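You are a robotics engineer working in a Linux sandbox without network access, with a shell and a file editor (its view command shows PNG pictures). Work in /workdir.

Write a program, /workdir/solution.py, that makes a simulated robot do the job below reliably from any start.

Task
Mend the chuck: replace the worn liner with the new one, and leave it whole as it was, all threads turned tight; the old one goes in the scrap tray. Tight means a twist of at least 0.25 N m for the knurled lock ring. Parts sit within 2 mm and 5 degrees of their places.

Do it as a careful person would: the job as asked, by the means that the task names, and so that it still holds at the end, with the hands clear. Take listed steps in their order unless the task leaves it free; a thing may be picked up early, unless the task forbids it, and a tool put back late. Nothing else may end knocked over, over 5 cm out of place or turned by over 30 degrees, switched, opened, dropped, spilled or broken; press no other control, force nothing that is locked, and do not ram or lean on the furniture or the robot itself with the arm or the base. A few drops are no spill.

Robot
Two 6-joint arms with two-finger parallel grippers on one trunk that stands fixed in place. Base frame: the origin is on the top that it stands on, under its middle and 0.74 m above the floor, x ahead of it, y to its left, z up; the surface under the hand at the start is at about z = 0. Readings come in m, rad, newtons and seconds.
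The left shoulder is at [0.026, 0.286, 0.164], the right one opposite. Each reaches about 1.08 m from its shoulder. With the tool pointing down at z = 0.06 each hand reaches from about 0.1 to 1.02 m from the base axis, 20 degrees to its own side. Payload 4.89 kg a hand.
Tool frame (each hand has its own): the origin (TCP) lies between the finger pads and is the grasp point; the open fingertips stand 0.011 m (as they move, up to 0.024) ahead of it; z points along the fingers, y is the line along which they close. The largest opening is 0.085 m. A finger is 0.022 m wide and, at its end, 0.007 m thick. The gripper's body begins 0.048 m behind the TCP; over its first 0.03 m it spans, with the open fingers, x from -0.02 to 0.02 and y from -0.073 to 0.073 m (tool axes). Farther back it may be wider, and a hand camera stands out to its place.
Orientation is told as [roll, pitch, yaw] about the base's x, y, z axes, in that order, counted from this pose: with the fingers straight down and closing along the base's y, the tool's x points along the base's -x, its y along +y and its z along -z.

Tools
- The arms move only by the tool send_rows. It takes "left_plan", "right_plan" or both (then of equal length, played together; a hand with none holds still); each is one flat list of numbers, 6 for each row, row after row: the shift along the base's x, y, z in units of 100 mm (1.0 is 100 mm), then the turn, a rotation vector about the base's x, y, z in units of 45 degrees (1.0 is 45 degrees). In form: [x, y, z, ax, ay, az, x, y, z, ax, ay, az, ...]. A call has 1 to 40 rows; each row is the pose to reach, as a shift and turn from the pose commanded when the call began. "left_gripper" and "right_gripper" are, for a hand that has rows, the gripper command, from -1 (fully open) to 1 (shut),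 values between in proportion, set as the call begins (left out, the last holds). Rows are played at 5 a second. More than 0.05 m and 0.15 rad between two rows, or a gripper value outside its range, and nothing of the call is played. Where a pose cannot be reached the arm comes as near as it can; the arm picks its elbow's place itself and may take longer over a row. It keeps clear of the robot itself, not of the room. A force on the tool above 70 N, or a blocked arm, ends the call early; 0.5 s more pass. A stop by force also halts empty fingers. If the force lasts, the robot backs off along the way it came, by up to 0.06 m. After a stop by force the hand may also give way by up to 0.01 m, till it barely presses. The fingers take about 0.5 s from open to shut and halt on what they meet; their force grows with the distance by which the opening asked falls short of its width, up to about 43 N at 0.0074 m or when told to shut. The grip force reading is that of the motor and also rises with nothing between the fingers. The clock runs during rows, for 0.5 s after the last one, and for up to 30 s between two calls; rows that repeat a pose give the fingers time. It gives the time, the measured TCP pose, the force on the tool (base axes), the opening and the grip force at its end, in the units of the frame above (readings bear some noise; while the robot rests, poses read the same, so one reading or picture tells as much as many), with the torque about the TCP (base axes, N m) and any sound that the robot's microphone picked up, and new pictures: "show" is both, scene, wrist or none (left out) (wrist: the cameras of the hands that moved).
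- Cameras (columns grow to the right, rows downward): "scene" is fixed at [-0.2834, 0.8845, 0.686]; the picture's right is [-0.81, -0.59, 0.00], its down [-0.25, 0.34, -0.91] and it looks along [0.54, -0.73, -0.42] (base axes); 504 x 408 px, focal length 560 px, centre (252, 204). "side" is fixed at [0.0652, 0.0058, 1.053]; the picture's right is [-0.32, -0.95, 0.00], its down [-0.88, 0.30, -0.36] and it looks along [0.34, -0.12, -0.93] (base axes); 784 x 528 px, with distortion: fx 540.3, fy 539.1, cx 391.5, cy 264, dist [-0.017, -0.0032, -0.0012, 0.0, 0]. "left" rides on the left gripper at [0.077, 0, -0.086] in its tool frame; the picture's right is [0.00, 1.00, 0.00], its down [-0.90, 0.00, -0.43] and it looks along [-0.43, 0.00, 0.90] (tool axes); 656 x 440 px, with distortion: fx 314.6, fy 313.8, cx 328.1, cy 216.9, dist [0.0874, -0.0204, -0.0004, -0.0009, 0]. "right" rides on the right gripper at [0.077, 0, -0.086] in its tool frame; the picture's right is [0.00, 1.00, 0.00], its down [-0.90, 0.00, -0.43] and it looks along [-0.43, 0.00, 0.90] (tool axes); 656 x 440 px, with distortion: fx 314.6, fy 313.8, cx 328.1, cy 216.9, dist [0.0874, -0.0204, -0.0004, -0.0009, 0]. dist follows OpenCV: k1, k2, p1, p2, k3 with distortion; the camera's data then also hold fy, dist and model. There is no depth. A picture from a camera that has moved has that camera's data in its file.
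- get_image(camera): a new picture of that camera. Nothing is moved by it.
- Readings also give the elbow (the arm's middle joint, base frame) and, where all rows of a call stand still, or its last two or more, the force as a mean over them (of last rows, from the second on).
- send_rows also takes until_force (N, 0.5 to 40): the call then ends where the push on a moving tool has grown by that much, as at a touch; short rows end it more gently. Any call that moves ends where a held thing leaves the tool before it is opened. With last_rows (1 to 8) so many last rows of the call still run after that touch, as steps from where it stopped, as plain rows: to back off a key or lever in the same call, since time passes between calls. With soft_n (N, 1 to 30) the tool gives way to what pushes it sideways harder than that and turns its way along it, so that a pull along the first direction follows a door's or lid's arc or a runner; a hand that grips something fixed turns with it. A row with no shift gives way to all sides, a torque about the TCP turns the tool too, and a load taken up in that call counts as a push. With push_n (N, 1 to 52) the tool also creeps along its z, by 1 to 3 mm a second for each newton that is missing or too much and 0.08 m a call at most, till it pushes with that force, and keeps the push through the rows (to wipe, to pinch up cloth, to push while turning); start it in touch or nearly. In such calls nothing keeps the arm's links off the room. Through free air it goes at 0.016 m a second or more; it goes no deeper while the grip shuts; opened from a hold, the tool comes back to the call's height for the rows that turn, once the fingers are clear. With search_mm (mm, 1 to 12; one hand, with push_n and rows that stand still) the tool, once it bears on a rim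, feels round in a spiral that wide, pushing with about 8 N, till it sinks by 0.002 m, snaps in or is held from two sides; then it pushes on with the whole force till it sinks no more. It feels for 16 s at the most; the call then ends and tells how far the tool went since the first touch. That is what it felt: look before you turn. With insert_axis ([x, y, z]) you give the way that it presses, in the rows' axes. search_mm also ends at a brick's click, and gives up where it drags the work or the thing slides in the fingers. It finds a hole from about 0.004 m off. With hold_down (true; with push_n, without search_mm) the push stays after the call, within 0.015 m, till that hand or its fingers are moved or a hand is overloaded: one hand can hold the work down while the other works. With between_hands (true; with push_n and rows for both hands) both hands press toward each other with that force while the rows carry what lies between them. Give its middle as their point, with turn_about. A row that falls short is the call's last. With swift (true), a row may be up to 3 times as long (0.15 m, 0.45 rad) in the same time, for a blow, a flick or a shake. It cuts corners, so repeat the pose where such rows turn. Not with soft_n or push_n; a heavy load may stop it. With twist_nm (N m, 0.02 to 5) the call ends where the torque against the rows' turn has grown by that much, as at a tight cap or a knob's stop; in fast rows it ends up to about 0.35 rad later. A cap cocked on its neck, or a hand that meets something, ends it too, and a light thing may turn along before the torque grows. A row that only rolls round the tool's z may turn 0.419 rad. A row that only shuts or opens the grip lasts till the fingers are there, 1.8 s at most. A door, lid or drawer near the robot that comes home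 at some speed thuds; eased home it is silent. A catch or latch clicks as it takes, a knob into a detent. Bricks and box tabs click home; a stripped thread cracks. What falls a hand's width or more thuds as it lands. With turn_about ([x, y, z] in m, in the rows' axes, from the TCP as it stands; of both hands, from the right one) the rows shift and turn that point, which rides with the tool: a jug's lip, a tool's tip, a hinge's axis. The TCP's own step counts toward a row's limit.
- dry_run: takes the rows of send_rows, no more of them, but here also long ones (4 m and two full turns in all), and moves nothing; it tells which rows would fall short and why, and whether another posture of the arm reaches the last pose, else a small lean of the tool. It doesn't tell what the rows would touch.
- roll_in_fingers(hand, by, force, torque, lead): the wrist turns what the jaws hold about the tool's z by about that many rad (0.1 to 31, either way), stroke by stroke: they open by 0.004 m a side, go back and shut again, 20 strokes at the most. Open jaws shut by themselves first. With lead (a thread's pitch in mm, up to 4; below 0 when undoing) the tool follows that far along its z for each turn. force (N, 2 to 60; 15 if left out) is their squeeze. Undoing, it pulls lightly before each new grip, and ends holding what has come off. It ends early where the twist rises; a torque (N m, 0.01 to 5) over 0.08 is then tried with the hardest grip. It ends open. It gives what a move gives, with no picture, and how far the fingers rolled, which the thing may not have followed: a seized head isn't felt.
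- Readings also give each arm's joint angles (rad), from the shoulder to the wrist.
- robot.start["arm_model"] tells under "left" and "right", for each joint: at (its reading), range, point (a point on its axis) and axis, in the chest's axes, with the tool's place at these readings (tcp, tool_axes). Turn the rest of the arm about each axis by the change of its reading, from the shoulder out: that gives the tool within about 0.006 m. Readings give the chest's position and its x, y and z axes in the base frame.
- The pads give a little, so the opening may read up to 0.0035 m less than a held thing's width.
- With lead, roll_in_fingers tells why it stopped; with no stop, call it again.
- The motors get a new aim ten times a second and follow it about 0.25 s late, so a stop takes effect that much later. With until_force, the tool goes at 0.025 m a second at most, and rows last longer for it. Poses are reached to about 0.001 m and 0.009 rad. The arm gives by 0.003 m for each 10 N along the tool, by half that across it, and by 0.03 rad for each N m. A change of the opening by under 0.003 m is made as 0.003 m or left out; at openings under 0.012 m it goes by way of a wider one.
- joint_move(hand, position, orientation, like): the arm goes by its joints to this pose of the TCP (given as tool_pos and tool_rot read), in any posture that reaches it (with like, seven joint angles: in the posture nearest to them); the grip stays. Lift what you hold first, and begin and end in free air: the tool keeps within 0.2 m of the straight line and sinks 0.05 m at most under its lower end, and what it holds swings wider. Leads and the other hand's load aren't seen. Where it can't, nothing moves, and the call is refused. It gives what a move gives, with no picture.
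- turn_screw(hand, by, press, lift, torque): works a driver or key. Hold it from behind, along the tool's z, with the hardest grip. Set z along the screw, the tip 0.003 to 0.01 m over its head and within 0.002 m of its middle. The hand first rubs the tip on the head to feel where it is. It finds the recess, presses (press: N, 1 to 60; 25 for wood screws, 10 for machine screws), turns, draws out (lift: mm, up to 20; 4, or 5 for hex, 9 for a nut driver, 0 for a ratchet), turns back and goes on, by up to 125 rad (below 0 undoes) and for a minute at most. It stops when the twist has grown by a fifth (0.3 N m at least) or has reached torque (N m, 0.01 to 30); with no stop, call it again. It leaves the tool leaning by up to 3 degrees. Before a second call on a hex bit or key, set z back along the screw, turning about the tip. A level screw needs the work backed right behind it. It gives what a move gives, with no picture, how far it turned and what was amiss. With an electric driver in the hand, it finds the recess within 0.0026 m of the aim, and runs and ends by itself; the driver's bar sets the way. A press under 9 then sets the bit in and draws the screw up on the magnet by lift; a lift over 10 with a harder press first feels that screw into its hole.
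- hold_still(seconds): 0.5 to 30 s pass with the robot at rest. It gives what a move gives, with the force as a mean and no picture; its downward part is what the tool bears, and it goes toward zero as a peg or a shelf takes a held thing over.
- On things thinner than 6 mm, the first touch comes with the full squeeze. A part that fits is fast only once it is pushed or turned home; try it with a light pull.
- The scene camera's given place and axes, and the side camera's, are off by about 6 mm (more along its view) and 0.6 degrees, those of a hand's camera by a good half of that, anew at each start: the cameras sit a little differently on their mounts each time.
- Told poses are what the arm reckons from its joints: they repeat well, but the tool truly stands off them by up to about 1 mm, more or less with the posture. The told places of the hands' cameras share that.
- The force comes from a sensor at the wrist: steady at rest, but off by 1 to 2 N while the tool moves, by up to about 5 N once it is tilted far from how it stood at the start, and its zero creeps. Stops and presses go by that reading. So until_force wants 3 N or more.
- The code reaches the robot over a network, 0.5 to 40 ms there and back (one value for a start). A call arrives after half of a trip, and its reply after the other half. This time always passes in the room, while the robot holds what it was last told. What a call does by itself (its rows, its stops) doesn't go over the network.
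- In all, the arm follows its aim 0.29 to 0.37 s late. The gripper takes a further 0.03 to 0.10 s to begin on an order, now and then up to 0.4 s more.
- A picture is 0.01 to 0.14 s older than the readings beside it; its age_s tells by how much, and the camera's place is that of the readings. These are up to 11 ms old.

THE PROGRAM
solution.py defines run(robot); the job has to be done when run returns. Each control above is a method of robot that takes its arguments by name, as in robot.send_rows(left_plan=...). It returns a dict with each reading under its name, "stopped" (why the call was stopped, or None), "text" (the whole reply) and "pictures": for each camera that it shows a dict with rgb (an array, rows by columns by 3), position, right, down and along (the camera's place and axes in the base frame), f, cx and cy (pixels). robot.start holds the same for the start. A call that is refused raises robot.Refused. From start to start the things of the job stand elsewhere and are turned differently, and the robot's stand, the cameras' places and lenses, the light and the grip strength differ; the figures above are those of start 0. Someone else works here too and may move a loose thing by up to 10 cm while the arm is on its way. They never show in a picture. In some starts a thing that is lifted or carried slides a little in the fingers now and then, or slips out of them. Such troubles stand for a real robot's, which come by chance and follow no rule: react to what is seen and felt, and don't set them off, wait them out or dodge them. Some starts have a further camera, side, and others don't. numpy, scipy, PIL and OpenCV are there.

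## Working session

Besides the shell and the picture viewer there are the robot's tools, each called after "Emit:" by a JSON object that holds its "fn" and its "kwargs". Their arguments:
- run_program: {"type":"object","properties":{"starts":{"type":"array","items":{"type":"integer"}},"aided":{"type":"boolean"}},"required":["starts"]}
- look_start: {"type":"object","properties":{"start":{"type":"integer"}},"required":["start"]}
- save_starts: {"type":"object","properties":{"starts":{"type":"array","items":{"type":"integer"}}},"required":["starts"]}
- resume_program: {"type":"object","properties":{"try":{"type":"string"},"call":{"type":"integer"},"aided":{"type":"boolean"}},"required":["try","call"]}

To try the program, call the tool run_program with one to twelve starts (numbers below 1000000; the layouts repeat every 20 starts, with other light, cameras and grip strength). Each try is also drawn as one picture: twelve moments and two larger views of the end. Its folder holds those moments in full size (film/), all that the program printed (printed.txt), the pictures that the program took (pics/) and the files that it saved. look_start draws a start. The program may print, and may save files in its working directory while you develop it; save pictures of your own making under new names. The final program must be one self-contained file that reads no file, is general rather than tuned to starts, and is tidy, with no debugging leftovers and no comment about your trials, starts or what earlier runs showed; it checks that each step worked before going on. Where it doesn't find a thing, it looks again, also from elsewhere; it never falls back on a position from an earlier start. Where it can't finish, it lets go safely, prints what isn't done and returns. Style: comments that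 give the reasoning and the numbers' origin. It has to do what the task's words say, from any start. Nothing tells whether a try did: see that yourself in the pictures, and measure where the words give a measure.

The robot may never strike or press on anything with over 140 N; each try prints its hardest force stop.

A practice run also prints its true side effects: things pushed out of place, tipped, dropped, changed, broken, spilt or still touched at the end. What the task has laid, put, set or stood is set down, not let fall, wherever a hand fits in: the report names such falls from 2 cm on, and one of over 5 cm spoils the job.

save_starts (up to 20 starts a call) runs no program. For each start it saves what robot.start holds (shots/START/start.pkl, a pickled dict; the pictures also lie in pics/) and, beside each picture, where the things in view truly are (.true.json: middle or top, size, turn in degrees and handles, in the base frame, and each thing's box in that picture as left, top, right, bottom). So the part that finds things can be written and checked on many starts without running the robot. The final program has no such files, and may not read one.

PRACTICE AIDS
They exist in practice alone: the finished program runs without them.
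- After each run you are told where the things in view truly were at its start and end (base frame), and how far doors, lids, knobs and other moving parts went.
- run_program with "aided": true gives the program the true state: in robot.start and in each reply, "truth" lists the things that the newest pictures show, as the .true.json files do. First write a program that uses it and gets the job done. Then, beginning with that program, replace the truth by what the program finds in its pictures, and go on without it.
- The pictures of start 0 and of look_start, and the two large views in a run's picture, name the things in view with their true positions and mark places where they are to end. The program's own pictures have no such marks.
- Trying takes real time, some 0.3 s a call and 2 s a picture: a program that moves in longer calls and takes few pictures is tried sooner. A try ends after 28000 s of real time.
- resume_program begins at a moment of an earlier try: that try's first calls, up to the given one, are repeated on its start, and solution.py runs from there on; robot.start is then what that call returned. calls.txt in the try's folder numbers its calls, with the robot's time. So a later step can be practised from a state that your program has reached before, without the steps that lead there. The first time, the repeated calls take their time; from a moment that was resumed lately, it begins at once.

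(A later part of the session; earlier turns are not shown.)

```bash
cd /workdir; cat src/d_job.py
```

```text
# ---------------------------------------------------------------- the job

YAWS = np.arange(-7, 8) * 0.4
LEAN_MIN, LEAN_MAX = -0.45, 1.1
LEANS = (0.0, 0.3, -0.3, 0.45, -0.45)
LOOK_DISTANCE = 0.11
APPROACH = 0.045
HOVER = 0.03
TOUCH = 4
SURVEY = (((0.30, 0.25, 0.40), 0.3), ((0.40, 0.0, 0.40), 0.3), ((0.22, 0.1, 0.38), 0.44))
FARTHER = (((0.30, -0.05, 0.40), 0.0), ((0.58, -0.05, 0.40), 0.3), ((0.55, 0.25, 0.40), 0.3),
           ((0.42, 0.45, 0.40), 0.44))
ORIENTATIONS = [turn(UP * way) @ turn([0, tilt, 0])
                for tilt, ways in ((0, 1), (np.pi, 1), (0.6, 4), (np.pi / 2, 8))
                for way in np.arange(ways) * 2 * np.pi / ways]
NUDGES = np.array([[0, 0, 0], [0, 0, 0], [1, 0, 0], [-1, 0, 0], [0, 1, 0], [0, -1, 0]]) * 0.001
ATTEMPTS = 10
TWIST = 0.5
PITCH = 2.0
ASIDE, IN_TRAY, ON_CHUCK = "aside", "in the scrap tray", "on the chuck"


def wide_for(part):
    return 2 * part.radius + 0.016


def lowest_tcp(floor, opening, pitch):
    """The TCP's height at which a corner of the fingertips, 0.022 m wide, touches the floor."""
    return floor + fingertips(opening) * np.cos(pitch) + 0.011 * abs(np.sin(pitch))


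def lean_of(axis, pose):
    """The angle about the closing line from the hand's back direction to a part's axis."""
    ahead, _, back = axis @ hand_axes(pose)
    return np.arctan2(ahead, back)


def righting_pitch(lean):
    """The hand's pitch that stands a part, held at that lean, most nearly upright."""
    pitches = np.arange(LEAN_MIN, LEAN_MAX + 0.005, 0.01)
    return pitches[np.cos(pitches + lean).argmax()]


class Job:
    def __init__(self, robot):
        self.robot, self.hands, self.room = robot, Hands(robot), Room()
        self.chucks = {}     # the chuck's place as each arm reckons it
        self.held = None     # the part in the fingers,
        self.hold = None     # its middle in the hand's axes,
        self.lean = 0.0      # and its lean against the hand

    # ---- getting about

    def route(self, goal):
        """Up, across and down, just high enough to clear everything on the way."""
        start, end = self.hands.pose, goal.copy()
        start[2] = end[2] = max(start[2], end[2])
        columns, load, margin = self.room.columns(self.held), None, 0.015
        if self.held:
            load, margin = (*self.hold, 0.02), 0.025
        count = 2 + int(np.linalg.norm((end - start)[:2]) / 0.02 + abs(end - start)[3:].max() / 0.3)
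        balls = [self.hands.balls(pose, self.hands.opening, load) for pose in np.linspace(start, end, count)]
        lift = max(0, *(max(lift_needed(b, columns, margin), 0.05 - (b[:, 2] - b[:, 3]).min()) for b in balls))
        return [raised(start, lift), raised(end, lift), goal]

    def travel(self, goal):
        return self.hands.move(*self.route(goal))

    def go_over_chuck(self):
        return self.travel(aimed(self.room.chuck, 0.19))

    def go_home(self):
        if self.room.chuck is not None and self.hands.pose[2] < 0.3:
            self.go_over_chuck()
        self.travel(aimed((0.38, 0.5 * SIDES[self.hands.side], 0.38), 0))

    def change_hands(self):
        self.go_home()
        self.hands.side = "left" if self.hands.side == "right" else "right"
        self.room.chuck = self.chucks.get(self.hands.side, self.room.chuck)

    def choose(self, options, opening, part=None, at_chuck=False, way_in=lambda pose: pose):
        """The cheapest of the (cost, pose) options that is clear of all things and in reach, or None."""
        columns, clear = self.room.columns(part, at_chuck), []
        for cost, pose in options:
            balls = np.vstack([self.hands.balls(p, opening) for p in (pose, way_in(pose))])
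            if lift_needed(balls, columns, 0.002) <= 0:
                clear.append((cost + 0.5 * (lift_needed(balls, columns, 0.012) > 0), pose))
        for _, pose in sorted(clear, key=lambda option: option[0]):
            if self.hands.reaches(self.route(way_in(pose)) + [pose]):
                return pose
        return None

    def go_above(self, point):
        """Bring a hand, for choice the one on that side, to where it sees the point well."""
        if not self.room.on_chuck(point) and point[1] * SIDES[self.hands.side] < -0.1:
            self.change_hands()
        options = [(0.2 * abs(yaw) + 3 * abs(lean), aimed(point, LOOK_DISTANCE, lean, yaw))
                   for yaw in YAWS[1::2] for lean in LEANS[:3]]
        for _ in SIDES:
            if np.linalg.norm((self.hands.pose[:3] - point)[:2]) > 0.12:
                self.go_over_chuck()
            pose = self.choose(options, self.hands.opening)
            if pose is not None and self.travel(pose):
                return True
            self.change_hands()
        return False

    def overviews(self, views):
        """Pictures from high above the bench, by the hand at work."""
        for (x, y, z), lean in views:
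            if self.room.chuck is not None and self.hands.pose[2] < 0.3:
                self.go_over_chuck()
            self.travel(aimed((x, y * SIDES[self.hands.side], z), 0, lean))
            yield self.hands.shot()

    def search(self):
        """Ever more overviews, in the end also from the other hand."""
        for _ in SIDES:
            yield from self.overviews(SURVEY + FARTHER)
            self.change_hands()

    # ---- finding things

    def survey(self):
        """Find the leaflet, the chuck and the free bench, and calibrate both cameras at the lock ring."""
        hands, room = self.hands, self.room
        for hands.side in SIDES:
            hands.move(raised(hands.pose, max(0, 0.38 - hands.pose[2])))
            self.go_home()
        shots = []
        for first in (True, False):
            own = list(self.overviews(SURVEY))
            if first and not self.sight_chuck(own):
                own += self.overviews(FARTHER)
                if not self.sight_chuck(own):
                    raise Unfinished("I cannot find the chuck")
            self.calibrate()
            for shot in own:
                shot.remount(hands.mounts[hands.side])
                room.bare |= shot.shows("mat", BENCH)
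            shots += own
            if first:
                self.change_hands()
        room.leaflet = fit_leaflet(shots)
        for shot in shots:
            self.notice_tray(shot)
        liner = self.sight(shots, NEW, NEW.half)
        if liner:
            room.parts[NEW] = liner
        for part in (COLLAR, WORN):
            room.parts[part] = Pose(room.seat(part), np.eye(3))

    def sight(self, shots, part, height):
        """The best match for the part standing upright at that height, or None."""
        poses = [fit([shot], part, [Pose(place, np.eye(3))], (0.01, 0.01, 0.002), (0.01, 0.01))
                 for shot in shots for place in spot(shot, part, height, self.room.lookalikes(part))]
        return max((pose for pose in poses if pose.match > 0.5), key=lambda pose: pose.match, default=None)

    def sight_chuck(self, shots):
        self.room.leaflet = fit_leaflet(shots)
        ring = self.sight(shots, RING, RING_TIGHT)
        if ring:
            self.room.chuck, self.room.parts[RING] = ring.centre * [1, 1, 0], ring
        return ring is not None

    def calibrate(self):
        """Look at the ring from several sides, and then, knowing where it is, from between the fingers."""
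        hands, room = self.hands, self.room
        for _ in range(3):
            shots = []
            for views in (((0.22, 0.0), (0.12, 1.2), (0.12, -2.4)), ((0.085, 0.0),)):
                for height, yaw in views:
                    self.travel(aimed(room.chuck, height, 0, yaw * SIDES[hands.side]))
                    shots.append(hands.shot())
                mount, ring, share = calibrate(shots, room.chuck + UP * RING_TIGHT)
                if share < 0.5:
                    break
                room.chuck, room.parts[RING] = ring * [1, 1, 0], Pose(ring, np.eye(3))
            else:
                hands.mounts[hands.side], self.chucks[hands.side] = mount, room.chuck
                return
        raise Unfinished("the pictures of the lock ring do not agree with each other")

    def notice_tray(self, shot):
        tray = fit_tray(shot, self.room.tray, self.room.lookalikes())
        seen = tray is not None and tray.match > 0.6
        if seen:
            self.room.tray = tray
        return seen

    def notice(self, shot, but=None):
        """Keep up with the loose things in view, which someone else may have moved."""
        self.notice_tray(shot)
        for part, pose in self.room.parts.items():
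            if part is not but and not self.room.on_chuck(pose.centre):
                seen = self.sight([shot], part, pose.centre[2])
                if seen and np.linalg.norm(seen.centre - pose.centre) < 0.15:
                    self.room.parts[part] = seen

    def locate_tray(self):
        def there():
            return self.go_above(self.room.tray.centre + UP * 0.05) and self.notice_tray(self.hands.shot())

        if not (self.room.tray and there()) and not any(self.notice_tray(s) and there() for s in self.search()):
            raise Unfinished("I cannot find the scrap tray")

    def inspect(self, part, guess):
        """The part's pose, from two pictures taken above the guess, or None if it is not there."""
        hands, room, doubts = self.hands, self.room, 0
        for side in (1, -1, 1, -1):
            if doubts == 2 or not self.go_above(guess):
                break
            shots = [hands.shot()]
            self.notice(shots[0], part)
            sideways = np.concatenate([0.07 * hand_axes(hands.pose)[:, 1], np.zeros(3)])
            other = self.choose([(-side * way, hands.pose + way * sideways) for way in (1, -1)], hands.opening)
            self.travel(raised(hands.pose, 0.07) if other is None else other)
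            shots.append(hands.shot())
            lines = []
            for shot in shots:
                places = spot(shot, part, guess[2], room.lookalikes(part))
                if places:
                    nearest = min(places, key=lambda place: np.linalg.norm(place - guess))
                    lines.append((shot.position, unit(nearest - shot.position)))
            centre = meeting_point(lines) if len(lines) == 2 else nearest if lines else guess.copy()
            centre[2] = np.clip(centre[2], part.half, 0.11)
            if np.linalg.norm(centre - guess) > 0.03:
                guess = centre
                continue
            guesses = [Pose(guess, np.eye(3))] + [Pose(centre, axes) for axes in ORIENTATIONS]
            pose = fit(shots, part, guesses, [0.008] * 3, (0.3, 0.3), room.rim(part))
            if pose.match > 0.4:
                if part.soft and pose.axis[2] < 0:   # a liner is alike at both ends
                    pose.axes = pose.axes * [1, -1, -1]
                room.parts[part] = pose
                return pose
            doubts += 1 if lines else 2 - doubts
        return None

    def locate(self, part):
        """The part's pose: where it was last seen or, failing that, wherever a search turns it up."""
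        last = self.room.parts.pop(part, None)
        pose = self.inspect(part, last.centre) if last else None
        tried, shots = [], self.search()
        while pose is None:
            shot = next(shots, None)
            if shot is None:
                raise Unfinished(f"I cannot find the {part.name}")
            for place in spot(shot, part, part.half, self.room.lookalikes(part)):
                if pose is None and all(np.linalg.norm(place - other) > 0.02 for other in tried):
                    tried.append(place)
                    pose = self.inspect(part, place)
        return pose

    def still_there(self, part, pose):
        seen = fit([self.hands.shot()], part, [pose], [0.003] * 3, (0.02, 0.02), self.room.rim(part))
        return seen.match > 0.35 and np.linalg.norm(seen.centre - pose.centre) < 0.004

    # ---- taking a part

    def grasps(self, part, pose):
        """Ways to take the part across its diameter, with their costs."""
        yaws, depth = YAWS, part.depth
        if 0.12 < pose.tilt < np.pi - 0.12:
            way = np.arctan2(pose.axis[1], pose.axis[0])
            yaws = [yaw for yaw in way + np.pi * np.arange(-2, 3) if abs(yaw) < 4]
        if pose.tilt > 0.5:
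            depth = min(depth, 0.012)
        floor = pose.centre[2] - standing(part, pose.tilt)
        if self.room.on_chuck(pose.centre) and part is not RING:
            floor = max(floor, BODY_TOP)
        for yaw in yaws:
            for pitch in LEANS:
                grasp = aimed(pose.centre, depth, pitch, yaw)
                grasp[2] = max(grasp[2], lowest_tcp(floor + 0.002, 2 * part.radius, pitch))
                lean = lean_of(pose.axis, grasp)
                askew = np.arccos(np.cos(righting_pitch(lean) + lean))
                yield 0.2 * abs(yaw) + 2 * abs(lean) + abs(pitch) + 3 * askew, grasp

    def pick(self, part, pose):
        hands = self.hands
        hands.grip(wide_for(part))
        grasp = self.choose(self.grasps(part, pose), wide_for(part), part, self.room.on_chuck(pose.centre),
                            lambda p: backed(p, APPROACH))
        if grasp is None:
            self.change_hands()
            return
        if not (self.travel(backed(grasp, APPROACH)) and self.still_there(part, pose)):
            return
        if hands.move(grasp, until_force=TOUCH + 1) and self.still_there(part, pose):
            hands.grip(part.squeeze)
            if self.lift(part, pose):
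                return
        hands.grip(wide_for(part))
        hands.move(backed(hands.pose, APPROACH))

    def lift(self, part, pose):
        """Raise the part just gripped, without pulling hard. True if it came along."""
        hands = self.hands
        if not hands.holding:
            return False
        start = hands.pose
        self.held, self.lean = part, lean_of(pose.axis, start)
        self.hold = (pose.centre - start[:3]) @ hand_axes(start) * [1, 0, 1]
        del self.room.parts[part]
        for _ in range(3):
            free = hands.move(raised(start, HOVER), until_force=10)
            if not self.check_hold() or free:
                return self.held is not None
        self.held, self.room.parts[part] = None, pose
        return False

    def check_hold(self):
        """Measure how the part sits in the fingers. If it has left them, note where to look for it."""
        hands, part = self.hands, self.held
        tcp, axes = hands.pose[:3], hand_axes(hands.pose)
        centre = tcp + axes @ self.hold
        if not hands.holding:
            centre[2] = part.seat if self.room.on_chuck(centre) else part.half
            self.held, self.room.parts[part] = None, Pose(centre, np.eye(3))
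            hands.grip(wide_for(part))
            hands.move(raised(hands.pose, HOVER))
            return False
        squash = [1, min(1, hands.opening / 0.04) if part.soft else 1, 1]
        guesses = [Pose(centre - UP * slide, axes @ turn([0, self.lean + tip, 0]) * squash)
                   for slide, tip in ((0, 0), (0.008, 0), (0.016, 0), (-0.008, 0), (0.004, 0.4), (0.004, -0.4))]
        shot = hands.shot()
        pose = fit([shot], part, guesses, (0.005, 0.001, 0.008), (0.02, 0.15), self.room.rim(part))
        if pose.match > 0.35:
            self.hold, self.lean = (pose.centre - tcp) @ axes, lean_of(pose.axis, hands.pose)
        self.notice(shot)
        return True

    # ---- setting it down

    def resting(self, foot, pitch, yaw):
        """The tool pose at which the held part stands on that point, or a fingertip touches first."""
        part = self.held
        pose = aimed(foot + UP * standing(part, pitch + self.lean), 0, pitch, yaw)
        pose[:3] -= hand_axes(pose) @ self.hold
        floor = BODY_TOP if self.room.on_chuck(foot) and part is not RING else foot[2]
        pose[2] = max(pose[2], lowest_tcp(floor, self.hands.opening, pitch))
        return pose

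    def lay(self, aim):
        """Carry the held part to the point that aim() gives, feel it down there and let go. True if done."""
        hands, part, foot = self.hands, self.held, aim()
        at_chuck, lean = self.room.on_chuck(foot), self.lean
        best = 0.0 if abs(lean) < 0.05 else righting_pitch(lean)
        pitches = [best] if at_chuck else [best + d for d in LEANS[:3] if LEAN_MIN <= best + d < LEAN_MAX + 0.01]
        options = [(0.2 * abs(yaw) + 3 * abs(pitch - best), self.resting(foot, pitch, yaw))
                   for yaw in YAWS for pitch in pitches]
        pose = self.choose(options, wide_for(part), part, at_chuck, lambda p: raised(p, HOVER))
        if pose is None:
            return False

        def as_planned():
            return self.check_hold() and abs(self.lean - lean) < 0.12 and np.linalg.norm(aim() - foot) < 0.006

        arrived = hands.move(*self.route(raised(pose, HOVER))[:2], step=0.025)
        if not (as_planned() and arrived):
            return False
        hands.move(raised(self.resting(foot, *pose[4:]), HOVER), until_force=TOUCH)
        for nudge in NUDGES if at_chuck else NUDGES[:1]:
            if not as_planned():
                return False
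            pose = self.resting(foot + nudge, *pose[4:])
            hands.settle(raised(pose, HOVER))
            hands.move(raised(pose, -0.005), until_force=TOUCH)
            if not self.check_hold():
                return False
            if abs(hands.pose[2] - self.resting(foot, *pose[4:])[2]) < 0.004:
                self.release()
                return True
            hands.move(raised(pose, HOVER), step=0.01)
        return False

    def release(self):
        hands, pose = self.hands, self.hands.pose
        self.room.parts[self.held] = Pose(pose[:3] + hand_axes(pose) @ self.hold, np.eye(3))
        hands.grip(wide_for(self.held))
        self.held = None
        hands.move(backed(pose, APPROACH), step=0.015)

    def deliver(self, goal):
        """Set the held part down at its goal or, if it is not held well enough for that, on the bench."""
        room, part = self.room, self.held
        for _ in range(3):
            if self.held and goal == ON_CHUCK and abs(self.lean) < 0.15:
                self.lay(lambda: room.seat(part) - UP * part.half)
            elif self.held and goal == IN_TRAY:
                self.lay(lambda: room.tray.centre + UP * TRAY_FLOOR)
        for place in room.free_spots(part) if self.held else []:
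            for _ in range(2):
                if self.held:
                    self.lay(lambda: place)
        if self.held:
            raise Unfinished(f"I find no place to set the {part.name} down")

    def lies_right(self, part, pose, goal):
        room = self.room
        above = pose.centre[2] - standing(part, pose.tilt)
        if goal == IN_TRAY:
            return room.in_tray(pose.centre) and above < TRAY_FLOOR + 0.01
        if goal == ASIDE:
            return pose.tilt < 0.1 and above < 0.004
        off = pose.centre - room.seat(part)
        return pose.tilt < 0.08 and np.linalg.norm(off[:2]) < 0.002 and -0.008 < off[2] < 0.0025

    def bring(self, part, goal):
        """Take the part to its goal, until a look shows that it lies there as it should."""
        for _ in range(ATTEMPTS):
            pose = self.locate(part)
            if self.lies_right(part, pose, goal):
                return
            if part is RING and self.room.on_chuck(pose.centre) and pose.centre[2] < RING.seat + 0.002:
                self.unscrew(pose)
            else:
                self.pick(part, pose)
            if self.held:
                self.deliver(goal)
        raise Unfinished(f"I cannot get the {part.name} to lie {goal}")

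    # ---- the thread

    def straddle(self, ring):
        """Set the open jaws round the ring, on the chuck's axis."""
        hands, pose = self.hands, aimed(self.room.chuck, ring.centre[2] + RING.depth)
        hands.grip(wide_for(RING))
        return self.travel(raised(pose, APPROACH)) and hands.move(pose, until_force=TOUCH + 1)

    def roll(self, way, torque):
        """Some strokes of turning the ring, 1 to do it up and -1 to undo it. Gives why they ended."""
        hands = self.hands
        hands.settle(aimed(self.room.chuck, hands.pose[2], 0, hands.pose[5]))
        hands.reply = self.robot.roll_in_fingers(hand=hands.side, by=way * 26, force=40, torque=torque,
                                                 lead=way * PITCH)
        return hands.reply["stopped"] or ""

    def unscrew(self, ring):
        """Take the ring off the chuck, undoing as much of the thread as it is on."""
        hands = self.hands
        if self.straddle(ring):
            if ring.centre[2] > RING.seat - 0.002:
                hands.grip(RING.squeeze)
            for _ in range(5):
                if hands.holding:
                    if self.lift(RING, Pose(self.room.chuck + UP * (hands.pose[2] - RING.depth), np.eye(3))):
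                        return
                    if not hands.holding:
                        break
                self.roll(-1, 2 * TWIST)
        hands.grip(wide_for(RING))
        hands.move(raised(hands.pose, APPROACH))

    def tighten(self):
        """Screw the ring down. True if it took the twist and sits as low as it did before."""
        hands = self.hands
        tight = self.straddle(self.room.parts[RING]) and any("twist" in self.roll(1, TWIST) for _ in range(4))
        hands.grip(wide_for(RING))
        hands.move(raised(hands.pose, APPROACH))
        ring = self.locate(RING)
        return tight and self.lies_right(RING, ring, ON_CHUCK) and abs(ring.centre[2] - RING_TIGHT) < 0.002

    def stack_is_whole(self):
        """Whether the collar's top and the new liner's inner wall show through the ring's bore."""
        self.go_over_chuck()
        shot, chuck = self.hands.shot(), self.room.chuck
        return (shot.shows(COLLAR.colour, chuck + CIRCLE * 0.017 + UP * (COLLAR.seat + COLLAR.half)).mean() > 0.15
                and shot.shows(NEW.colour, chuck + CIRCLE * 0.014 + UP * NEW.seat).mean() > 0.15)

    # ---- all of it

    def mend(self):
        self.survey()
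        self.bring(RING, ASIDE)
        self.bring(COLLAR, ASIDE)
        self.locate_tray()
        self.bring(WORN, IN_TRAY)
        for _ in range(3):
            for part in (NEW, COLLAR, RING):
                self.bring(part, ON_CHUCK)
            if self.stack_is_whole() and self.tighten():
                return
            self.bring(RING, ASIDE)
            self.bring(COLLAR, ASIDE)
        raise Unfinished("the chuck does not go together")

    def finish(self):
        if self.held:
            self.hands.move(raised(self.hands.pose, -self.hands.pose[2]), until_force=TOUCH)
            self.release()
        self.go_home()


def run(robot):
    job = Job(robot)
    try:
        job.mend()
        print("Done: the new liner is in, the lock ring is tight and the worn liner lies in the scrap tray.")
    except (Unfinished, robot.Refused) as reason:
        print(f"Not done: {reason}.")
    job.finish()
```

```bash
cd /workdir; for r in 013 014 015 016 017 018 019 020 021; do d=$(ls -d runs/${r}_*); echo "=== $d"; ls $d | tr '\n' ' ' | cut -c1-200; echo; head -c 2500 $d/printed.txt; done | cut -c1-220 | head -230
```

```text
=== runs/013_start0
calls.txt film film.png log.txt pics printed.txt solution.py 

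start yaw -0.832 open 0.0705 0.0 T [ 0.08 -0.11 -0.02] the twist at the wrist rose to the torque asked for ([0.36, -0.05, 0.075], {'yaw': 177.0})
grip yaw -0.832 open 0.0560 42.6 T [ 0.5  -0.75 -0.03]  
back yaw -0.825 open 0.0560 42.3 T [-0.42  0.5  -0.05]  
back yaw -0.825 open 0.0560 43.0 T [ 0.51 -0.73 -0.06]  
back yaw -0.814 open 0.0560 42.7 T [-0.27  0.53 -0.07]  
back yaw -0.806 open 0.0560 42.4 T [-0.06 -0.04 -0.04]  
back yaw -0.806 open 0.0560 42.1 T [ 0.02  0.01 -0.06]  ([0.36, -0.05, 0.075], {'yaw': 178.0})
back yaw -0.792 open 0.0560 42.7 T [ 0.04 -0.49 -0.04]  
back yaw -0.792 open 0.0560 42.9 T [-0.02  0.1  -0.02]  
back yaw -0.785 open 0.0560 42.5 T [-0.36  0.37 -0.04]  
back yaw -0.776 open 0.0560 42.3 T [ 0.64 -0.61  0.01]  
back yaw -0.768 open 0.0560 42.5 T [-0.41  0.51 -0.05]  ([0.36, -0.05, 0.075], {'yaw': -179.0})
back yaw -0.768 open 0.0560 41.9 T [ 0.49 -0.71 -0.05]  
back yaw -0.761 open 0.0560 42.8 T [-0.2   0.54 -0.07]  
back yaw -0.754 open 0.0560 42.1 T [ 0.32 -0.56 -0.05]  
back yaw -0.745 open 0.0560 42.9 T [ 0.21 -0.45  0.  ]  
back yaw -0.745 open 0.0560 42.4 T [-0.5   0.42 -0.04]  ([0.36, -0.05, 0.075], {'yaw': -178.0})
back yaw -0.634 open 0.0560 42.5 T [ 0.46 -0.51 -0.06]  
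back yaw -0.532 open 0.0560 42.4 T [ 0.24 -0.36 -0.05]  
back yaw -0.435 open 0.0560 42.0 T [ 0.19 -0.4  -0.06]  ([0.36, -0.05, 0.075], {'yaw': -160.0})
=== runs/014_start0
calls.txt film film.png log.txt pics printed.txt solution.py 

start yaw -0.003 z 0.0828 T [-0.01 -0.01  0.  ] Fz 0.5   (0.075, -90.0)
grip yaw -0.003 z 0.0833 T [ 0.09  0.09 -0.02] Fz 4.9   
back yaw 0.004 z 0.0833 T [ 0.15  0.13 -0.04] Fz 4.4   
back yaw 0.021 z 0.0833 T [ 0.13  0.07 -0.05] Fz 1.9   
back yaw 0.023 z 0.0833 T [-0.23 -0.24 -0.01] Fz 2.9   
back yaw 0.039 z 0.0833 T [ 0.05  0.08 -0.04] Fz 6.2   
back yaw 0.046 z 0.0833 T [ 0.11  0.09 -0.05] Fz 3.4   
back yaw 0.054 z 0.0833 T [-0.14 -0.17 -0.04] Fz 4.6   
back yaw 0.072 z 0.0832 T [0.42 0.13 0.03] Fz 4.4   
back yaw 0.072 z 0.0832 T [-0.14 -0.08 -0.02] Fz 5.5   (0.075, -86.0)
back yaw 0.098 z 0.0832 T [-0.23 -0.21 -0.05] Fz 0.6   
back yaw 0.131 z 0.0832 T [-0.11  0.03  0.03] Fz 2.8   
back yaw 0.159 z 0.0833 T [-0.74 -0.26 -0.06] Fz 0.2   
back yaw 0.194 z 0.0833 T [-0.69 -0.37 -0.06] Fz 0.4   
back yaw 0.248 z 0.0833 T [-0.59 -0.32 -0.05] Fz -0.2   
back yaw 0.297 z 0.0833 T [-0.75 -0.25 -0.03] Fz 0.2   
back yaw 0.394 z 0.0833 T [-0.65 -0.44 -0.04] Fz -0.2   
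back yaw 0.499 z 0.0833 T [-0.13  0.01 -0.03] Fz 3.4   (0.076, -61.0)
fwd yaw 0.398 z 0.0832 T [-0.65 -0.43 -0.02] Fz 0.4   (0.076, -67.0)
fwd yaw 0.297 z 0.0832 T [-0.64 -0.33 -0.02] Fz 2.2   
fwd yaw 0.197 z 0.0832 T [-0.3   0.03 -0.01] Fz 1.7   
fwd yaw 0.144 z 0.0831 T [-0.78 -0.22 -0.06] Fz 0.2   
fwd yaw 0.099 z 0.0831 T [0.28 0.16 0.02] Fz -0.3   
fwd yaw 0.047 z 0.0831 T [-0.66 -0.1  -0.07] Fz -0.5   
fwd yaw -0.001 z 0.0831 T [-0.43  0.21  0.16] Fz -0.4   (0.075, -90.0)
fwd yaw -0.054 z 0.0832 T [-0.78 -0.01  0.06] Fz 0.1   
fwd yaw -0.100 z 0.0832 T [-0.49 -0.18  0.03] Fz -0.3   
fwd yaw -0.150 z 0.0831 T [-0.54 -0.15  0.09] Fz -0.1   
fwd yaw -0.202 z 0.0831 T [-0.19  0.03  0.03] Fz -0.9   
fwd yaw -0.255 z 0.0832 T [-0.52 -0.1   0.12] Fz -2.9   
fwd yaw -0.304 z 0.0831 T [-0.28  0.21  0.17] Fz -1.9   (0.075, -107.0)
back yaw -0.297 z 0.0832 T [-0.58 -0.04 -0.07] Fz -0.7   
back yaw -0.272 z 0.0832 T [-0.8   0.19  0.06] Fz 0.2   
back yaw -0.256 z 0.0833 T [ 0.22 -0.11 -0.22] Fz -2.6   
back yaw -0.246 z 0.0833 T [ 0.24 -0.16 -0.04] Fz 0.1   
back yaw -0.232 z 0.0833 T [-0.13 -0.16 -0.1 ] Fz -1.6   
back yaw -0.209 z 0.0833 T [ 0.18 -0.05 -0.12] Fz -0.8   
back yaw -0.195 z 0.0833 T [-0.17  0.01 -0.1 ] Fz -1.0   
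back yaw -0.185 z 0.0833 T [ 0.21  0.14 -0.09] Fz -0.1   (0.075, -101.0)
=== runs/015_start0
calls.txt film film.png log.txt pics printed.txt solution.py 

['stopped', 'text', 't', 'left_tool_pos', 'left_tool_rot', 'left_contact_force', 'left_mean force', 'left_torque', 'left_gripper_width', 'left_grasp_force', 'left_joint angles', 'left_elbow', 'right_tool_pos', 'right_too
t: 568.5
left_tool_pos: [0.3804, 0.5002, 0.3799]
left_tool_rot: [-0.003, -0.003, 0.002]
left_contact_force: [-0.1, -0.4, 0.1]
left_mean force: [-0.1, -0.5, 0.12]
left_torque: [0.05, -0.02, 0.0]
left_gripper_width: 0.0644
left_grasp_force: 0.0
left_joint angles: [-0.667, -0.447, 0.0, 1.826, 1.381, 1.567, -0.663]
left_elbow: [-0.0802, 0.3011, 0.5469]
right_tool_pos: [0.3594, -0.0496, 0.0858]
right_tool_rot: [0.0, -0.003, -0.832]
right_contact_force: [-0.6, -0.6, 0.1]
right_mean force: [-0.72, -0.37, 0.03]
right_torque: [0.08, -0.11, -0.02]
right_gripper_width: 0.0705
right_grasp_force: 0.0
right_joint angles: [0.607, 0.145, 0.0, 2.142, 2.286, 1.574, 1.44]
right_elbow: [0.106, -0.379, 0.5848]
chest position: [0.0, -0.0, 0.164]
chest axes: [[1.0, 0.0, 0.0], [0.0, 1.0, 0.0], [0.0, 0.0, 1.0]]
fingers rolled: 2.199
strokes: 3
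stopped: the twist at the wrist rose to the torque asked for
start yaw -0.832 z 0.0858 Tz [-0.02 -0.01 -0.01 -0.01] Txy [ 0.04 -0.12] F [-0.6 -0.3  0.1] (0.075, 177.0)
grip yaw -0.834 z 0.0860 Tz [-0.03  0.   -0.05 -0.05] Txy [-0.19  0.38] F [-4.1 -3.1  5.4] 
fwd yaw -0.935 z 0.0858 Tz [ 0.06  0.01 -0.02 -0.04] Txy [-0.32  0.41] F [ 2.6  1.7 -0.2] 
fwd yaw -1.035 z 0.0856 Tz [ 0.04 -0.02 -0.01 -0.07] Txy [ 0.43 -0.41] F [ 3.   1.4 -1.1] 
fwd yaw -1.131 z 0.0857 Tz [0.27 0.17 0.17 0.03] Txy [ 0.29 -0.3 ] F [ 3.7  1.4 -3.1] 
fwd yaw -1.211 z 0.0860 Tz [1.15 0.95 0.81 0.69] Txy [ 0.14 -0.69] F [-3.2 -0.8 -0.1] (0.075, 159.0)
back yaw -1.210 z 0.0863 Tz [0.76 0.37 0.56 0.54] Txy [-0.09  0.63] F [2.2 1.1 1.6] 
back yaw -1.189 z 0.0862 Tz [0.02 0.22 0.1  0.1 ] Txy [ 0.   -0.42] F [ 1.6 -0.5  1.9] 
back yaw -1.148 z 0.0862 Tz [-0.54 -0.03  0.   -0.08] Txy [ 0.38 -0.84] F [ 4.1 -0.8 -0.2] 
back yaw -1.114 z 0.0862 Tz [-0.18  0.08  0.03 -0.02] Txy [ 0.31 -0.67] F [ 2.1 -5.2  2.8] 
back yaw -1.081 z 0.0861 Tz [-0.02 -0.06  0.02  0.01] Txy [-0.46  0.31] F [ 5.1 -4.2  5.1] 
back yaw -1.056 z 0.0860 Tz [-0.04  0.03 -0.02 -0.07] Txy [ 0.38 -0.78] F [ 4.6 -5.6  2.1] (0.075, 165.0)
=== runs/016_start0
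calls.txt film film.png log.txt pics printed.txt solution.py 

177.0
by 0.15 limit 0.10 -> moved 0.014 total 0.014 Tz 0.05 stopped in row 3 (right hand): the torque grew by the amount asked; the commanded pose is now the measured one ring 177.0
by 0.15 limit 0.15 -> moved 0.141 total 0.155 Tz -0.06  ring -174.0
by 0.60 limit 1.00 -> moved 0.606 total 0.761 Tz 0.03  ring -140.0
by -1.00 limit 0.10 -> moved -0.109 total 0.652 Tz -0.14 stopped in row 4 (right hand): the torque grew by the amount asked; the commanded pose is now the measured one ring -146.0
by -1.00 limit 0.15 -> moved -0.265 total 0.387 Tz -0.11 stopped in row 9 (right hand): the torque grew by the amount asked; the commanded pose is now the measured one ring -161.0
by -1.00 limit 0.20 -> moved -0.993 total -0.606 Tz 0.07  ring 143.0
by -1.00 limit 0.25 -> moved -0.032 total -0.638 Tz -0.23 stopped in row 3 (right hand): the torque grew by the amount asked; the commanded pose is now the measured one ring 141.0
by -1.00 limit 0.30 -> moved -0.204 total -0.842 Tz -0.2 stopped in row 7 (right hand): the torque grew by the amount asked; the commanded pose is now the measured one ring 129.0
by -1.00 limit 0.40 -> moved -0.070 total -0.912 Tz -0.17 stopped in row 3 (right hand): the torque grew by the amount asked; the commanded pose is now the measured one ring 125.0
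by -1.00 limit 0.50 -> moved -0.014 total -0.926 Tz -0.37 stopped in row 3 (right hand): the torque grew by the amount asked; the commanded pose is now the measured one ring 125.0
by -1.00 limit 0.60 -> moved -0.007 total -0.933 Tz 0.08 stopped in row 3 (right hand): the torque grew by the amount asked; the commanded pose is now the measured one ring 125.0
=== runs/017_start0
calls.txt film film.png log.txt pics printed.txt solution.py 

-90.0
by 0.15 limit 0.10 -> moved 0.152 total 0.152 Tz -0.07  ring -81.0
by 0.60 limit 1.00 -> moved 0.596 total 0.748 Tz -0.04  ring -47.0
by -1.00 limit 0.10 -> moved -0.998 total -0.250 Tz 0.06  ring -104.0
by -1.00 limit 0.15 -> moved -0.997 total -1.247 Tz 0.13  ring -161.0
by -1.00 limit 0.20 -> moved -0.134 total -1.381 Tz -0.24 stopped in row 5 (left hand): the torque grew by the amount asked; the commanded pose is now the measured one ring -169.0
by -1.00 limit 0.25 -> moved -0.538 total -1.919 Tz -0.28 stopped in row 16 (left hand): the torque grew by the amount asked; the commanded pose is now the measured one ring 162.0
by -1.00 limit 0.30 -> moved -0.035 total -1.954 Tz -0.75 stopped in row 3 (left hand): the torque grew by the amount asked; the commanded pose is now the measured one ring 162.0
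by -1.00 limit 0.40 -> moved -0.038 total -1.992 Tz -0.57 stopped in row 4 (left hand): the torque grew by the amount asked; the commanded pose is now the measured one ring 162.0
by -1.00 limit 0.50 -> moved -0.159 total -2.151 Tz -0.36 stopped in row 7 (left hand): the torque grew by the amount asked; the commanded pose is now the measured one ring 162.0
by -1.00 limit 0.60 -> moved -0.017 total -2.168 Tz -0.31 stopped in row 3 (left hand): the torque grew by the amount asked; the commanded pose is now the measured one ring 162.0
=== runs/018_start0
calls.txt film film.png log.txt pics printed.txt solution.py 

[(' liner', 0.07, -56.0), ('collar', 0.078, -90.0), ('k ring', 0.075, 177.0)]
[{'name': 'knurled lock ring', 'centre': [0.36, -0.05, 0.075], 'size': [0.058, 0.058, 0.03], 'yaw': 177.0, 'tilt': 0, 'foot_top_z': [0.06, 0.09]}]
0.3 rolled 0.0 2 13 s [ 0.0862 -1.007 ] : 2 stopped: the twist at the wrist rose to the torque asked for [(' liner', 0.07, -57.0), ('collar', 0.078, -90.0), ('k ring', 0.075, 166.0)]
0.3 rolled 0.087 2 12 s [ 0.0865 -1.157 ] : 2 stopped: the twist at the wrist rose to the torque asked for [(' liner', 0.07, -56.0), ('collar', 0.078, -90.0), ('k ring', 0.075, 157.0)]
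0.3 rolled 0.0 2 12 s [ 0.087 -1.197] : 2 stopped: the twist at the wrist rose to the torque asked for [(' liner', 0.07, -57.0), ('collar', 0.078, -90.0), ('k ring', 0.075, 156.0)]
0.5 rolled 0.0 2 12 s [ 0.0877 -1.232 ] : 2 stopped: the twist at the wrist rose to the torque asked for [(' liner', 0.07, -57.0), ('collar', 0.078, -91.0), ('k ring', 0.075, 154.0)]
0.5 rolled 0.087 2 13 s [ 0.0882 -1.368 ] : 2 stopped: the twist at the wrist rose to the torque asked for [(' liner', 0.07, -57.0), ('collar', 0.078, -91.0), ('k ring', 0.075, 146.0)]
0.5 rolled 0.0 2 13 s [ 0.0885 -1.469 ] : 2 stopped: the twist at the wrist rose to the torque asked for [(' liner', 0.07, -57.0), ('collar', 0.078, -91.0), ('k ring', 0.075, 141.0)]
0.5 rolled 0.122 2 23 s [0.0887 1.473 ] : 2 stopped: the twist at the wrist rose to the torque asked for [(' liner', 0.07, -58.0), ('collar', 0.078, -92.0), ('k ring', 0.075, 129.0)]
0.8 rolled 0.0 2 13 s [0.0887 1.379 ] : 2 stopped: the twist at the wrist rose to the torque asked for [(' liner', 0.07, -58.0), ('collar', 0.078, -92.0), ('k ring', 0.075, 125.0)]
0.8 rolled 0.0 2 12 s [0.089 1.365] : 2 stopped: the twist at the wrist rose to the torque asked for [(' liner', 0.07, -58.0), ('collar', 0.078, -92.0), ('k ring', 0.075, 125.0)]
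=== runs/019_start0
calls.txt film film.png log.txt pics printed.txt solution.py 

[('collar', 0.079, -90.0), ('k ring', 0.075, -90.0), (' liner', 0.07, -90.0)]
[{'name': 'knurled lock ring', 'centre': [0.36, -0.05, 0.075], 'size': [0.058, 0.058, 0.03], 'yaw': -90.0, 'tilt': 0, 'foot_top_z': [0.06, 0.09]}]
0.3 rolled 0.75 2 15 s [ 0.0828 -0.044 ] : 2 stopped: the twist at the wrist rose to the torque asked for [('collar', 0.078, -90.0), ('k ring', 0.075, -148.0), (' liner', 0.07, -90.0)]
0.3 rolled 0.087 2 13 s [ 0.0837 -0.241 ] : 2 stopped: the twist at the wrist rose to the torque asked for [('collar', 0.078, -90.0), ('k ring', 0.075, -149.0), (' liner', 0.07, -90.0)]
0.3 rolled 0.0 2 12 s [ 0.0838 -0.288 ] : 2 stopped: the twist at the wrist rose to the torque asked for [('collar', 0.078, -89.0), ('k ring', 0.075, -151.0), (' liner', 0.07, -90.0)]
0.5 rolled 0.0 2 13 s [ 0.084 -0.288] : 2 stopped: the twist at the wrist rose to the torque asked for [('collar', 0.078, -89.0), ('k ring', 0.075, -151.0), (' liner', 0.07, -89.0)]
0.5 rolled 0.0 2 12 s [ 0.0842 -0.291 ] : 2 stopped: the twist at the wrist rose to the torque asked for [('collar', 0.078, -89.0), ('k ring', 0.075, -151.0), (' liner', 0.07, -89.0)]
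0.5 rolled 0.0 2 12 s [ 0.0847 -0.293 ] : 2 stopped: the twist at the wrist rose to the torque asked for [('collar', 0.078, -88.0), ('k ring', 0.075, -151.0), (' liner', 0.07, -89.0)]
0.5 rolled 0.0 2 13 s [ 0.0849 -0.293 ] : 2 stopped: the twist at the wrist rose to the torque asked for [('collar', 0.078, -87.0), ('k ring', 0.075, -151.0), (' liner', 0.07, -88.0)]
0.8 rolled 0.0 2 12 s [ 0.085 -0.3  ] : 2 stopped: the twist at the wrist rose to the torque asked for [('collar', 0.078, -87.0), ('k ring', 0.075, -151.0), (' liner', 0.07, -88.0)]
0.8 rolled 0.0 2 12 s [ 0.0851 -0.302 ] : 2 stopped: the twist at the wrist rose to the torque asked for [('collar', 0.078, -87.0), ('k ring', 0.075, -151.0), (' liner', 0.07, -88.0)]
=== runs/020_start0
calls.txt film film.png log.txt pics printed.txt solution.py 

[('collar', 0.078, -92.0), ('k ring', 0.075, 125.0)]
0.0564 20.8
[-0.05 -0.38  0.5 ] [ 3.1 -1.  -0.4]
[0.21 0.09 0.21] [ 1.6 -3.5  4. ]
[-0.09 -0.49  0.46] [ 3.  -1.  -0.4]
[-0.15 -0.49  0.07] [ 2.7 -2.   0.1]
[-0.01 -0.44  0.31] [ 5.2  0.1 -0.4]
by 0.15 limit 0.05 -> moved 0.013 total 0.013 T [0.2  0.27 0.19] stop [('collar', 0.078, -92.0), ('k ring', 0.075, 125.0)]
by 0.15 limit 0.10 -> moved 0.014 total 0.027 T [ 0.02 -0.01  0.32] stop [('collar', 0.078, -92.0), ('k ring', 0.075, 125.0)]
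by 0.15 limit 0.15 -> moved 0.009 total 0.036 T [ 0.15 -0.18  0.25] stop [('collar', 0.078, -92.0), ('k ring', 0.075, 125.0)]
by 0.15 limit 0.20 -> moved 0.009 total 0.045 T [ 0.03 -0.13  0.2 ] stop [('collar', 0.078, -92.0), ('k ring', 0.075, 125.0)]
by 0.15 limit 0.25 -> moved 0.008 total 0.053 T [ 0.02 -0.3   0.16] stop [('collar', 0.078, -92.0), ('k ring', 0.075, 125.0)]
by 0.15 limit 0.30 -> moved 0.007 total 0.060 T [ 0.01 -0.24  0.11] stop [('collar', 0.078, -92.0), ('k ring', 0.075, 126.0)]
by 0.15 limit 0.40 -> moved 0.009 total 0.069 T [-0.01 -0.23  0.12] stop [('collar', 0.078, -92.0), ('k ring', 0.075, 126.0)]
by 0.15 limit 0.50 -> moved 0.007 total 0.076 T [ 0.1  -0.22  0.12] stop [('collar', 0.078, -92.0), ('k ring', 0.075, 126.0)]
by 0.30 limit 0.10 -> moved 0.000 total 0.076 T [ 0.12 -0.39  0.06] stop [('collar', 0.078, -91.0), ('k ring', 0.075, 126.0)]
by 0.30 limit 0.10 -> moved 0.003 total 0.079 T [ 0.11 -0.08  0.07] stop [('collar', 0.078, -91.0), ('k ring', 0.075, 126.0)]
=== runs/021_start0
calls.txt film film.png log.txt pics printed.txt solution.py 

[('collar', 0.078, -92.0), ('k ring', 0.075, 125.0)]
0.0564 20.5
0.01 [-0.11  0.1  -0.04 -0.03  0.12  0.13] mean 0.03 sd 0.09 
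0.04 [-0.39 -0.2  -0.2  -0.07  0.12 -0.06] mean -0.13 sd 0.16 
0.06 [-0.48 -0.07 -0.24 -0.16  0.03 -0.12] mean -0.17 sd 0.16 
0.07 [-0.57 -0.49 -0.21 -0.34 -0.36 -0.25] mean -0.37 sd 0.13 
0.10 [-0.64 -0.46 -0.25 -0.18 -0.12 -0.19] mean -0.31 sd 0.18 [('collar', 0.078, -90.0), ('k ring', 0.075, 128.0)]
0.12 [-0.26 -0.46 -0.34 -0.22 -0.26 -0.33] mean -0.31 sd 0.08 
0.14 [-0.71 -0.29 -0.18 -0.16 -0.15 -0.11] mean -0.27 sd 0.21 
0.16 [-0.53 -0.18 -0.11 -0.21 -0.12 -0.18] mean -0.22 sd 0.14 
0.17 [-0.51 -0.45 -0.42 -0.42 -0.32 -0.23] mean -0.39 sd 0.09 
0.21 [-0.67 -0.24 -0.29 -0.14 -0.1  -0.08] mean -0.25 sd 0.20 [('collar', 0.078, -86.0), ('k ring', 0.075, 132.0)]
0.30 [-0.29 -0.15 -0.16 -0.14 -0.07 -0.04] mean -0.14 sd 0.08 [('collar', 0.078, -85.0), ('k ring', 0.075, 134.0)]
0.40 [-0.23 -0.31 -0.25 -0.13 -0.05  0.04] mean -0.15 sd 0.12 [('collar', 0.078, -85.0), ('k ring', 0.075, 134.0)]
0.50 [-0.32 -0.06 -0.01 -0.13  0.07  0.08] mean -0.06 sd 0.14 [('collar', 0.078, -84.0), ('k ring', 0.075, 134.0)]
0.60 [-0.17 -0.08  0.02  0.1   0.09  0.12] mean 0.01 sd 0.11 [('collar', 0.078, -84.0), ('k ring', 0.075, 134.0)]
0.70 [-0.01 -0.01  0.02  0.1   0.13  0.16] mean 0.07 sd 0.07 [('collar', 0.078, -84.0), ('k ring', 0.075, 134.0)]
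0.79 [-0.56 -0.35 -0.22 -0.27 -0.17 -0.15] mean -0.29 sd 0.14 [('collar', 0.078, -83.0), ('k ring', 0.075, 136.0)]
1.01 [-0.21 -0.1  -0.04 -0.06 -0.06 -0.05] mean -0.09 sd 0.06 [('collar', 0.078, -82.0), ('k ring', 0.075, 136.0)]
1.20 [-0.06  0.04  0.08  0.1   0.17  0.14] mean 0.08 sd 0.07 [('collar', 0.078, -82.0), ('k ring', 0.075, 136.0)]
1.39 [-0.46 -0.07 -0.08 -0.15 -0.01  0.  ] mean -0.13 sd 0.16 [('collar', 0.078, -81.0), ('k ring', 0.075, 138.0)]
1.60 [-0.37 -0.27 -0.19 -0.11 -0.11 -0.06] mean -0.19 sd 0.11 [('collar', 0.078, -80.0), ('k ring', 0.075, 139.0)]
1.80 [-0.06  0.01  0.13  0.17  0.16  0.14] mean 0.09 sd 0.09 [('collar', 0.078, -80.0), ('k ring', 0.075, 139.0)]
1.99 [-0.41 -0.31 -0.17 -0.23 -0.38  0.03] mean -0.24 sd 0.15 [('collar', 0.078, -80.0), ('k ring', 0.075, 139.0)]
2.20 [-0.22  0.13 -0.27 -0.04  0.16  0.25] mean 0.00 sd 0.19 [('collar', 0.078, -79.0), ('k ring', 0.075, 139.0)]
```

```bash
cd /workdir; cat src/x1.py; echo ------; cat src/x2.py; cat an.py; cat tk.py
```

```text
def run(robot):
    j=Job(_Proxy(robot)); h=j.hands
    def rep(tag):
        t=[x for x in robot.get_image(camera='left')['truth'] if 'ring' in x['name']]
        print(tag,h.reply['t'],h.pose,h.opening,h.read('grasp_force'),h.read('contact_force'),(h.reply['stopped'] or '')[:60],t and (t[0]['centre'],t[0]['tilt'],t[0].get('yaw')))
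    rep('start')
    h.move(raised(h.pose,0.03),step=0.01); rep('plain lift')
    h.move(raised(h.pose,0.03),step=0.01); rep('plain lift')
------

def run(robot):
    j=Job(_Proxy(robot)); h=j.hands; h.side='right' if robot.start['right_tool_pos'][2]<.2 else 'left'; c=h.pose[:3]*[1,1,0]
    c=np.array([.3595,-.0494,0]) if c[1]<0 else np.array([.3599,.1002,0])
    def truth():
        t=robot.get_image(camera=h.side)['truth']; return [(x['name'][-4:],x['yaw']) for x in t if x['name'][-4:] in('ring','llar')]
    def spin(a,step=.1):
        n=int(np.ceil(abs(a)/step)); h.reply=j.robot.send_rows(**{h.side+'_plan':np.ravel([[0,0,0,0,0,a*(i+1)/n/(np.pi/4)] for i in range(n)]).tolist()},twist_nm=1.2); return '%.2f%s'%(h.read('torque')[2],'!' if h.reply['stopped'] else '')
    print(truth())
    for i in range(8):
        t0=h.reply['t']; p=aimed(c,.083,0,0.6+0.25*(i%3))
        h.grip(.068); h.move(p); h.settle(p); h.grip(.0535)
        T=[spin(-a) for a in (.05,.05,.05,.05,.4,.4,.4)]
        print(' '.join(T),h.read('grasp_force'),h.read('contact_force'),'%.0f s'%(h.reply['t']-t0),truth())
    h.grip(.07)
"""anomalies in a debug log"""
import sys,re,glob,numpy as np
def short(l): return re.sub(r' +',' ',l.replace('Pose','')).strip()[:175]
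for run in sorted(sum([glob.glob('runs/'+a+'*') for a in sys.argv[1:]],[])):
    try: L=open(run+'/log.txt').read().splitlines()
    except Exception: continue
    print('=====',run,open(run+'/printed.txt').read().strip().replace('\n',' | ')[-150:].replace('the new liner is in, the lock ring is tight and the worn liner lies in the scrap tray',''))
    laid=False; seq=[]
    for l in L:
        s=short(l); show=False
        m=re.search(r'ERR \[([^\]]*)\] true tilt (\d+)',l)
        if ' fit ' in l:
            mt=float(re.search(r' m ([\d.]+)\)',l).group(1)); show=mt<0.5
            if m:
                e=np.array(m.group(1).split(),float); tl=float(re.search(r'tilt ([\d.]+) m',l).group(1))
                show|=np.hypot(*e[:2])>2.2 or abs(e[2])>3.2 or abs(tl-int(m.group(2)))>4.5
        if re.search(r'< (still_there|lift|lay|straddle|go_above|check_hold|stack_is_whole|tighten) False|< (inspect|choose) None|Traceback|Error',l): show=True
        if ' move ' in l and 'False' in l and 'force on the tool changed' not in l: show=True
        if '< lay True' in l: laid=True
        if '< lies_right' in l:
            if laid and 'False' in l: show=True
            laid=False
        if '> bring' in l: seq.append(s.split()[1]+' '+' '.join(s.split()[3:5])[:12].replace('bring ',''))
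        if '> change_hands' in l: seq.append('<>')
        if show: print('  ',s)
    print('   seq:',' '.join(seq),'| dry fails',sum(' dry ' in l for l in L))
import sys,glob,pickle,numpy as np,cv2
sys.path.insert(0,'/workdir/src')
from a_see import *
NM={'ring':'knurled lock ring','collar':'brass collar','worn':'worn liner','new':'new liner','tray':'scrap tray'}
PT={'ring':RING,'collar':COLLAR,'worn':WORN,'new':NEW}
def load(f): return pickle.load(open(f,'rb'))
def T(d,n):
    t=[x for x in d['truth'] if x['name']==NM.get(n,n)]; return t[0] if t else None
R0=np.diag([-1.,1.,-1.])
def rmat(rpy): return Rotation.from_euler('xyz',rpy).as_matrix()@R0
def draw(sh,part,pose,sc=3,reach=None,half=105):
    im=cv2.resize(sh.rgb[:,:,::-1],None,fx=sc,fy=sc,interpolation=cv2.INTER_CUBIC).copy()
    for prof,col in ((part.outside,(0,255,255)),(part.bore,(255,255,0))):
        for k in circles(prof,pose): cv2.polylines(im,[np.round(((sh.pixels(k)+0.5)*sc-0.5)*8).astype(np.int32)],True,col,1,cv2.LINE_AA,3)
    e=sh.edges(part.colour,pose.centre,0.05); r=misfit(sh,part,pose,e) if len(e[0]) else []
    for u,q in zip(e[0],r): cv2.circle(im,tuple(np.round((u+0.5)*sc-0.5).astype(int)),1,(0,0,255) if abs(q)>1.5 else (0,255,0),-1)
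    u=sh.pixels(pose.centre)*sc; h=half*sc
    x0=int(np.clip(u[0]-h,0,im.shape[1]-2*h)); y0=int(np.clip(u[1]-h,0,im.shape[0]-2*h))
    return im[y0:y0+2*h,x0:x0+2*h]
def mont(ims,cols,out='g.png'):
    ims=list(ims)
    while len(ims)%cols: ims.append(ims[0]*0)
    cv2.imwrite(out,np.vstack([np.hstack(ims[i:i+cols]) for i in range(0,len(ims),cols)]))
RUNS=sorted(glob.glob('runs/008*')+glob.glob('runs/009*'))
def S(run,n):
    if not run.startswith('runs/'): run=glob.glob(f'runs/{run}*')[0]
    d=load(f'{run}/s{n:03d}.pkl'); d['pic']['rgb']=cv2.imread(f'{run}/s{n:03d}.png')[:,:,::-1].copy()
    s=Shot(d['pic'],d['mount']); s.d=d; s.n=n; return s
```

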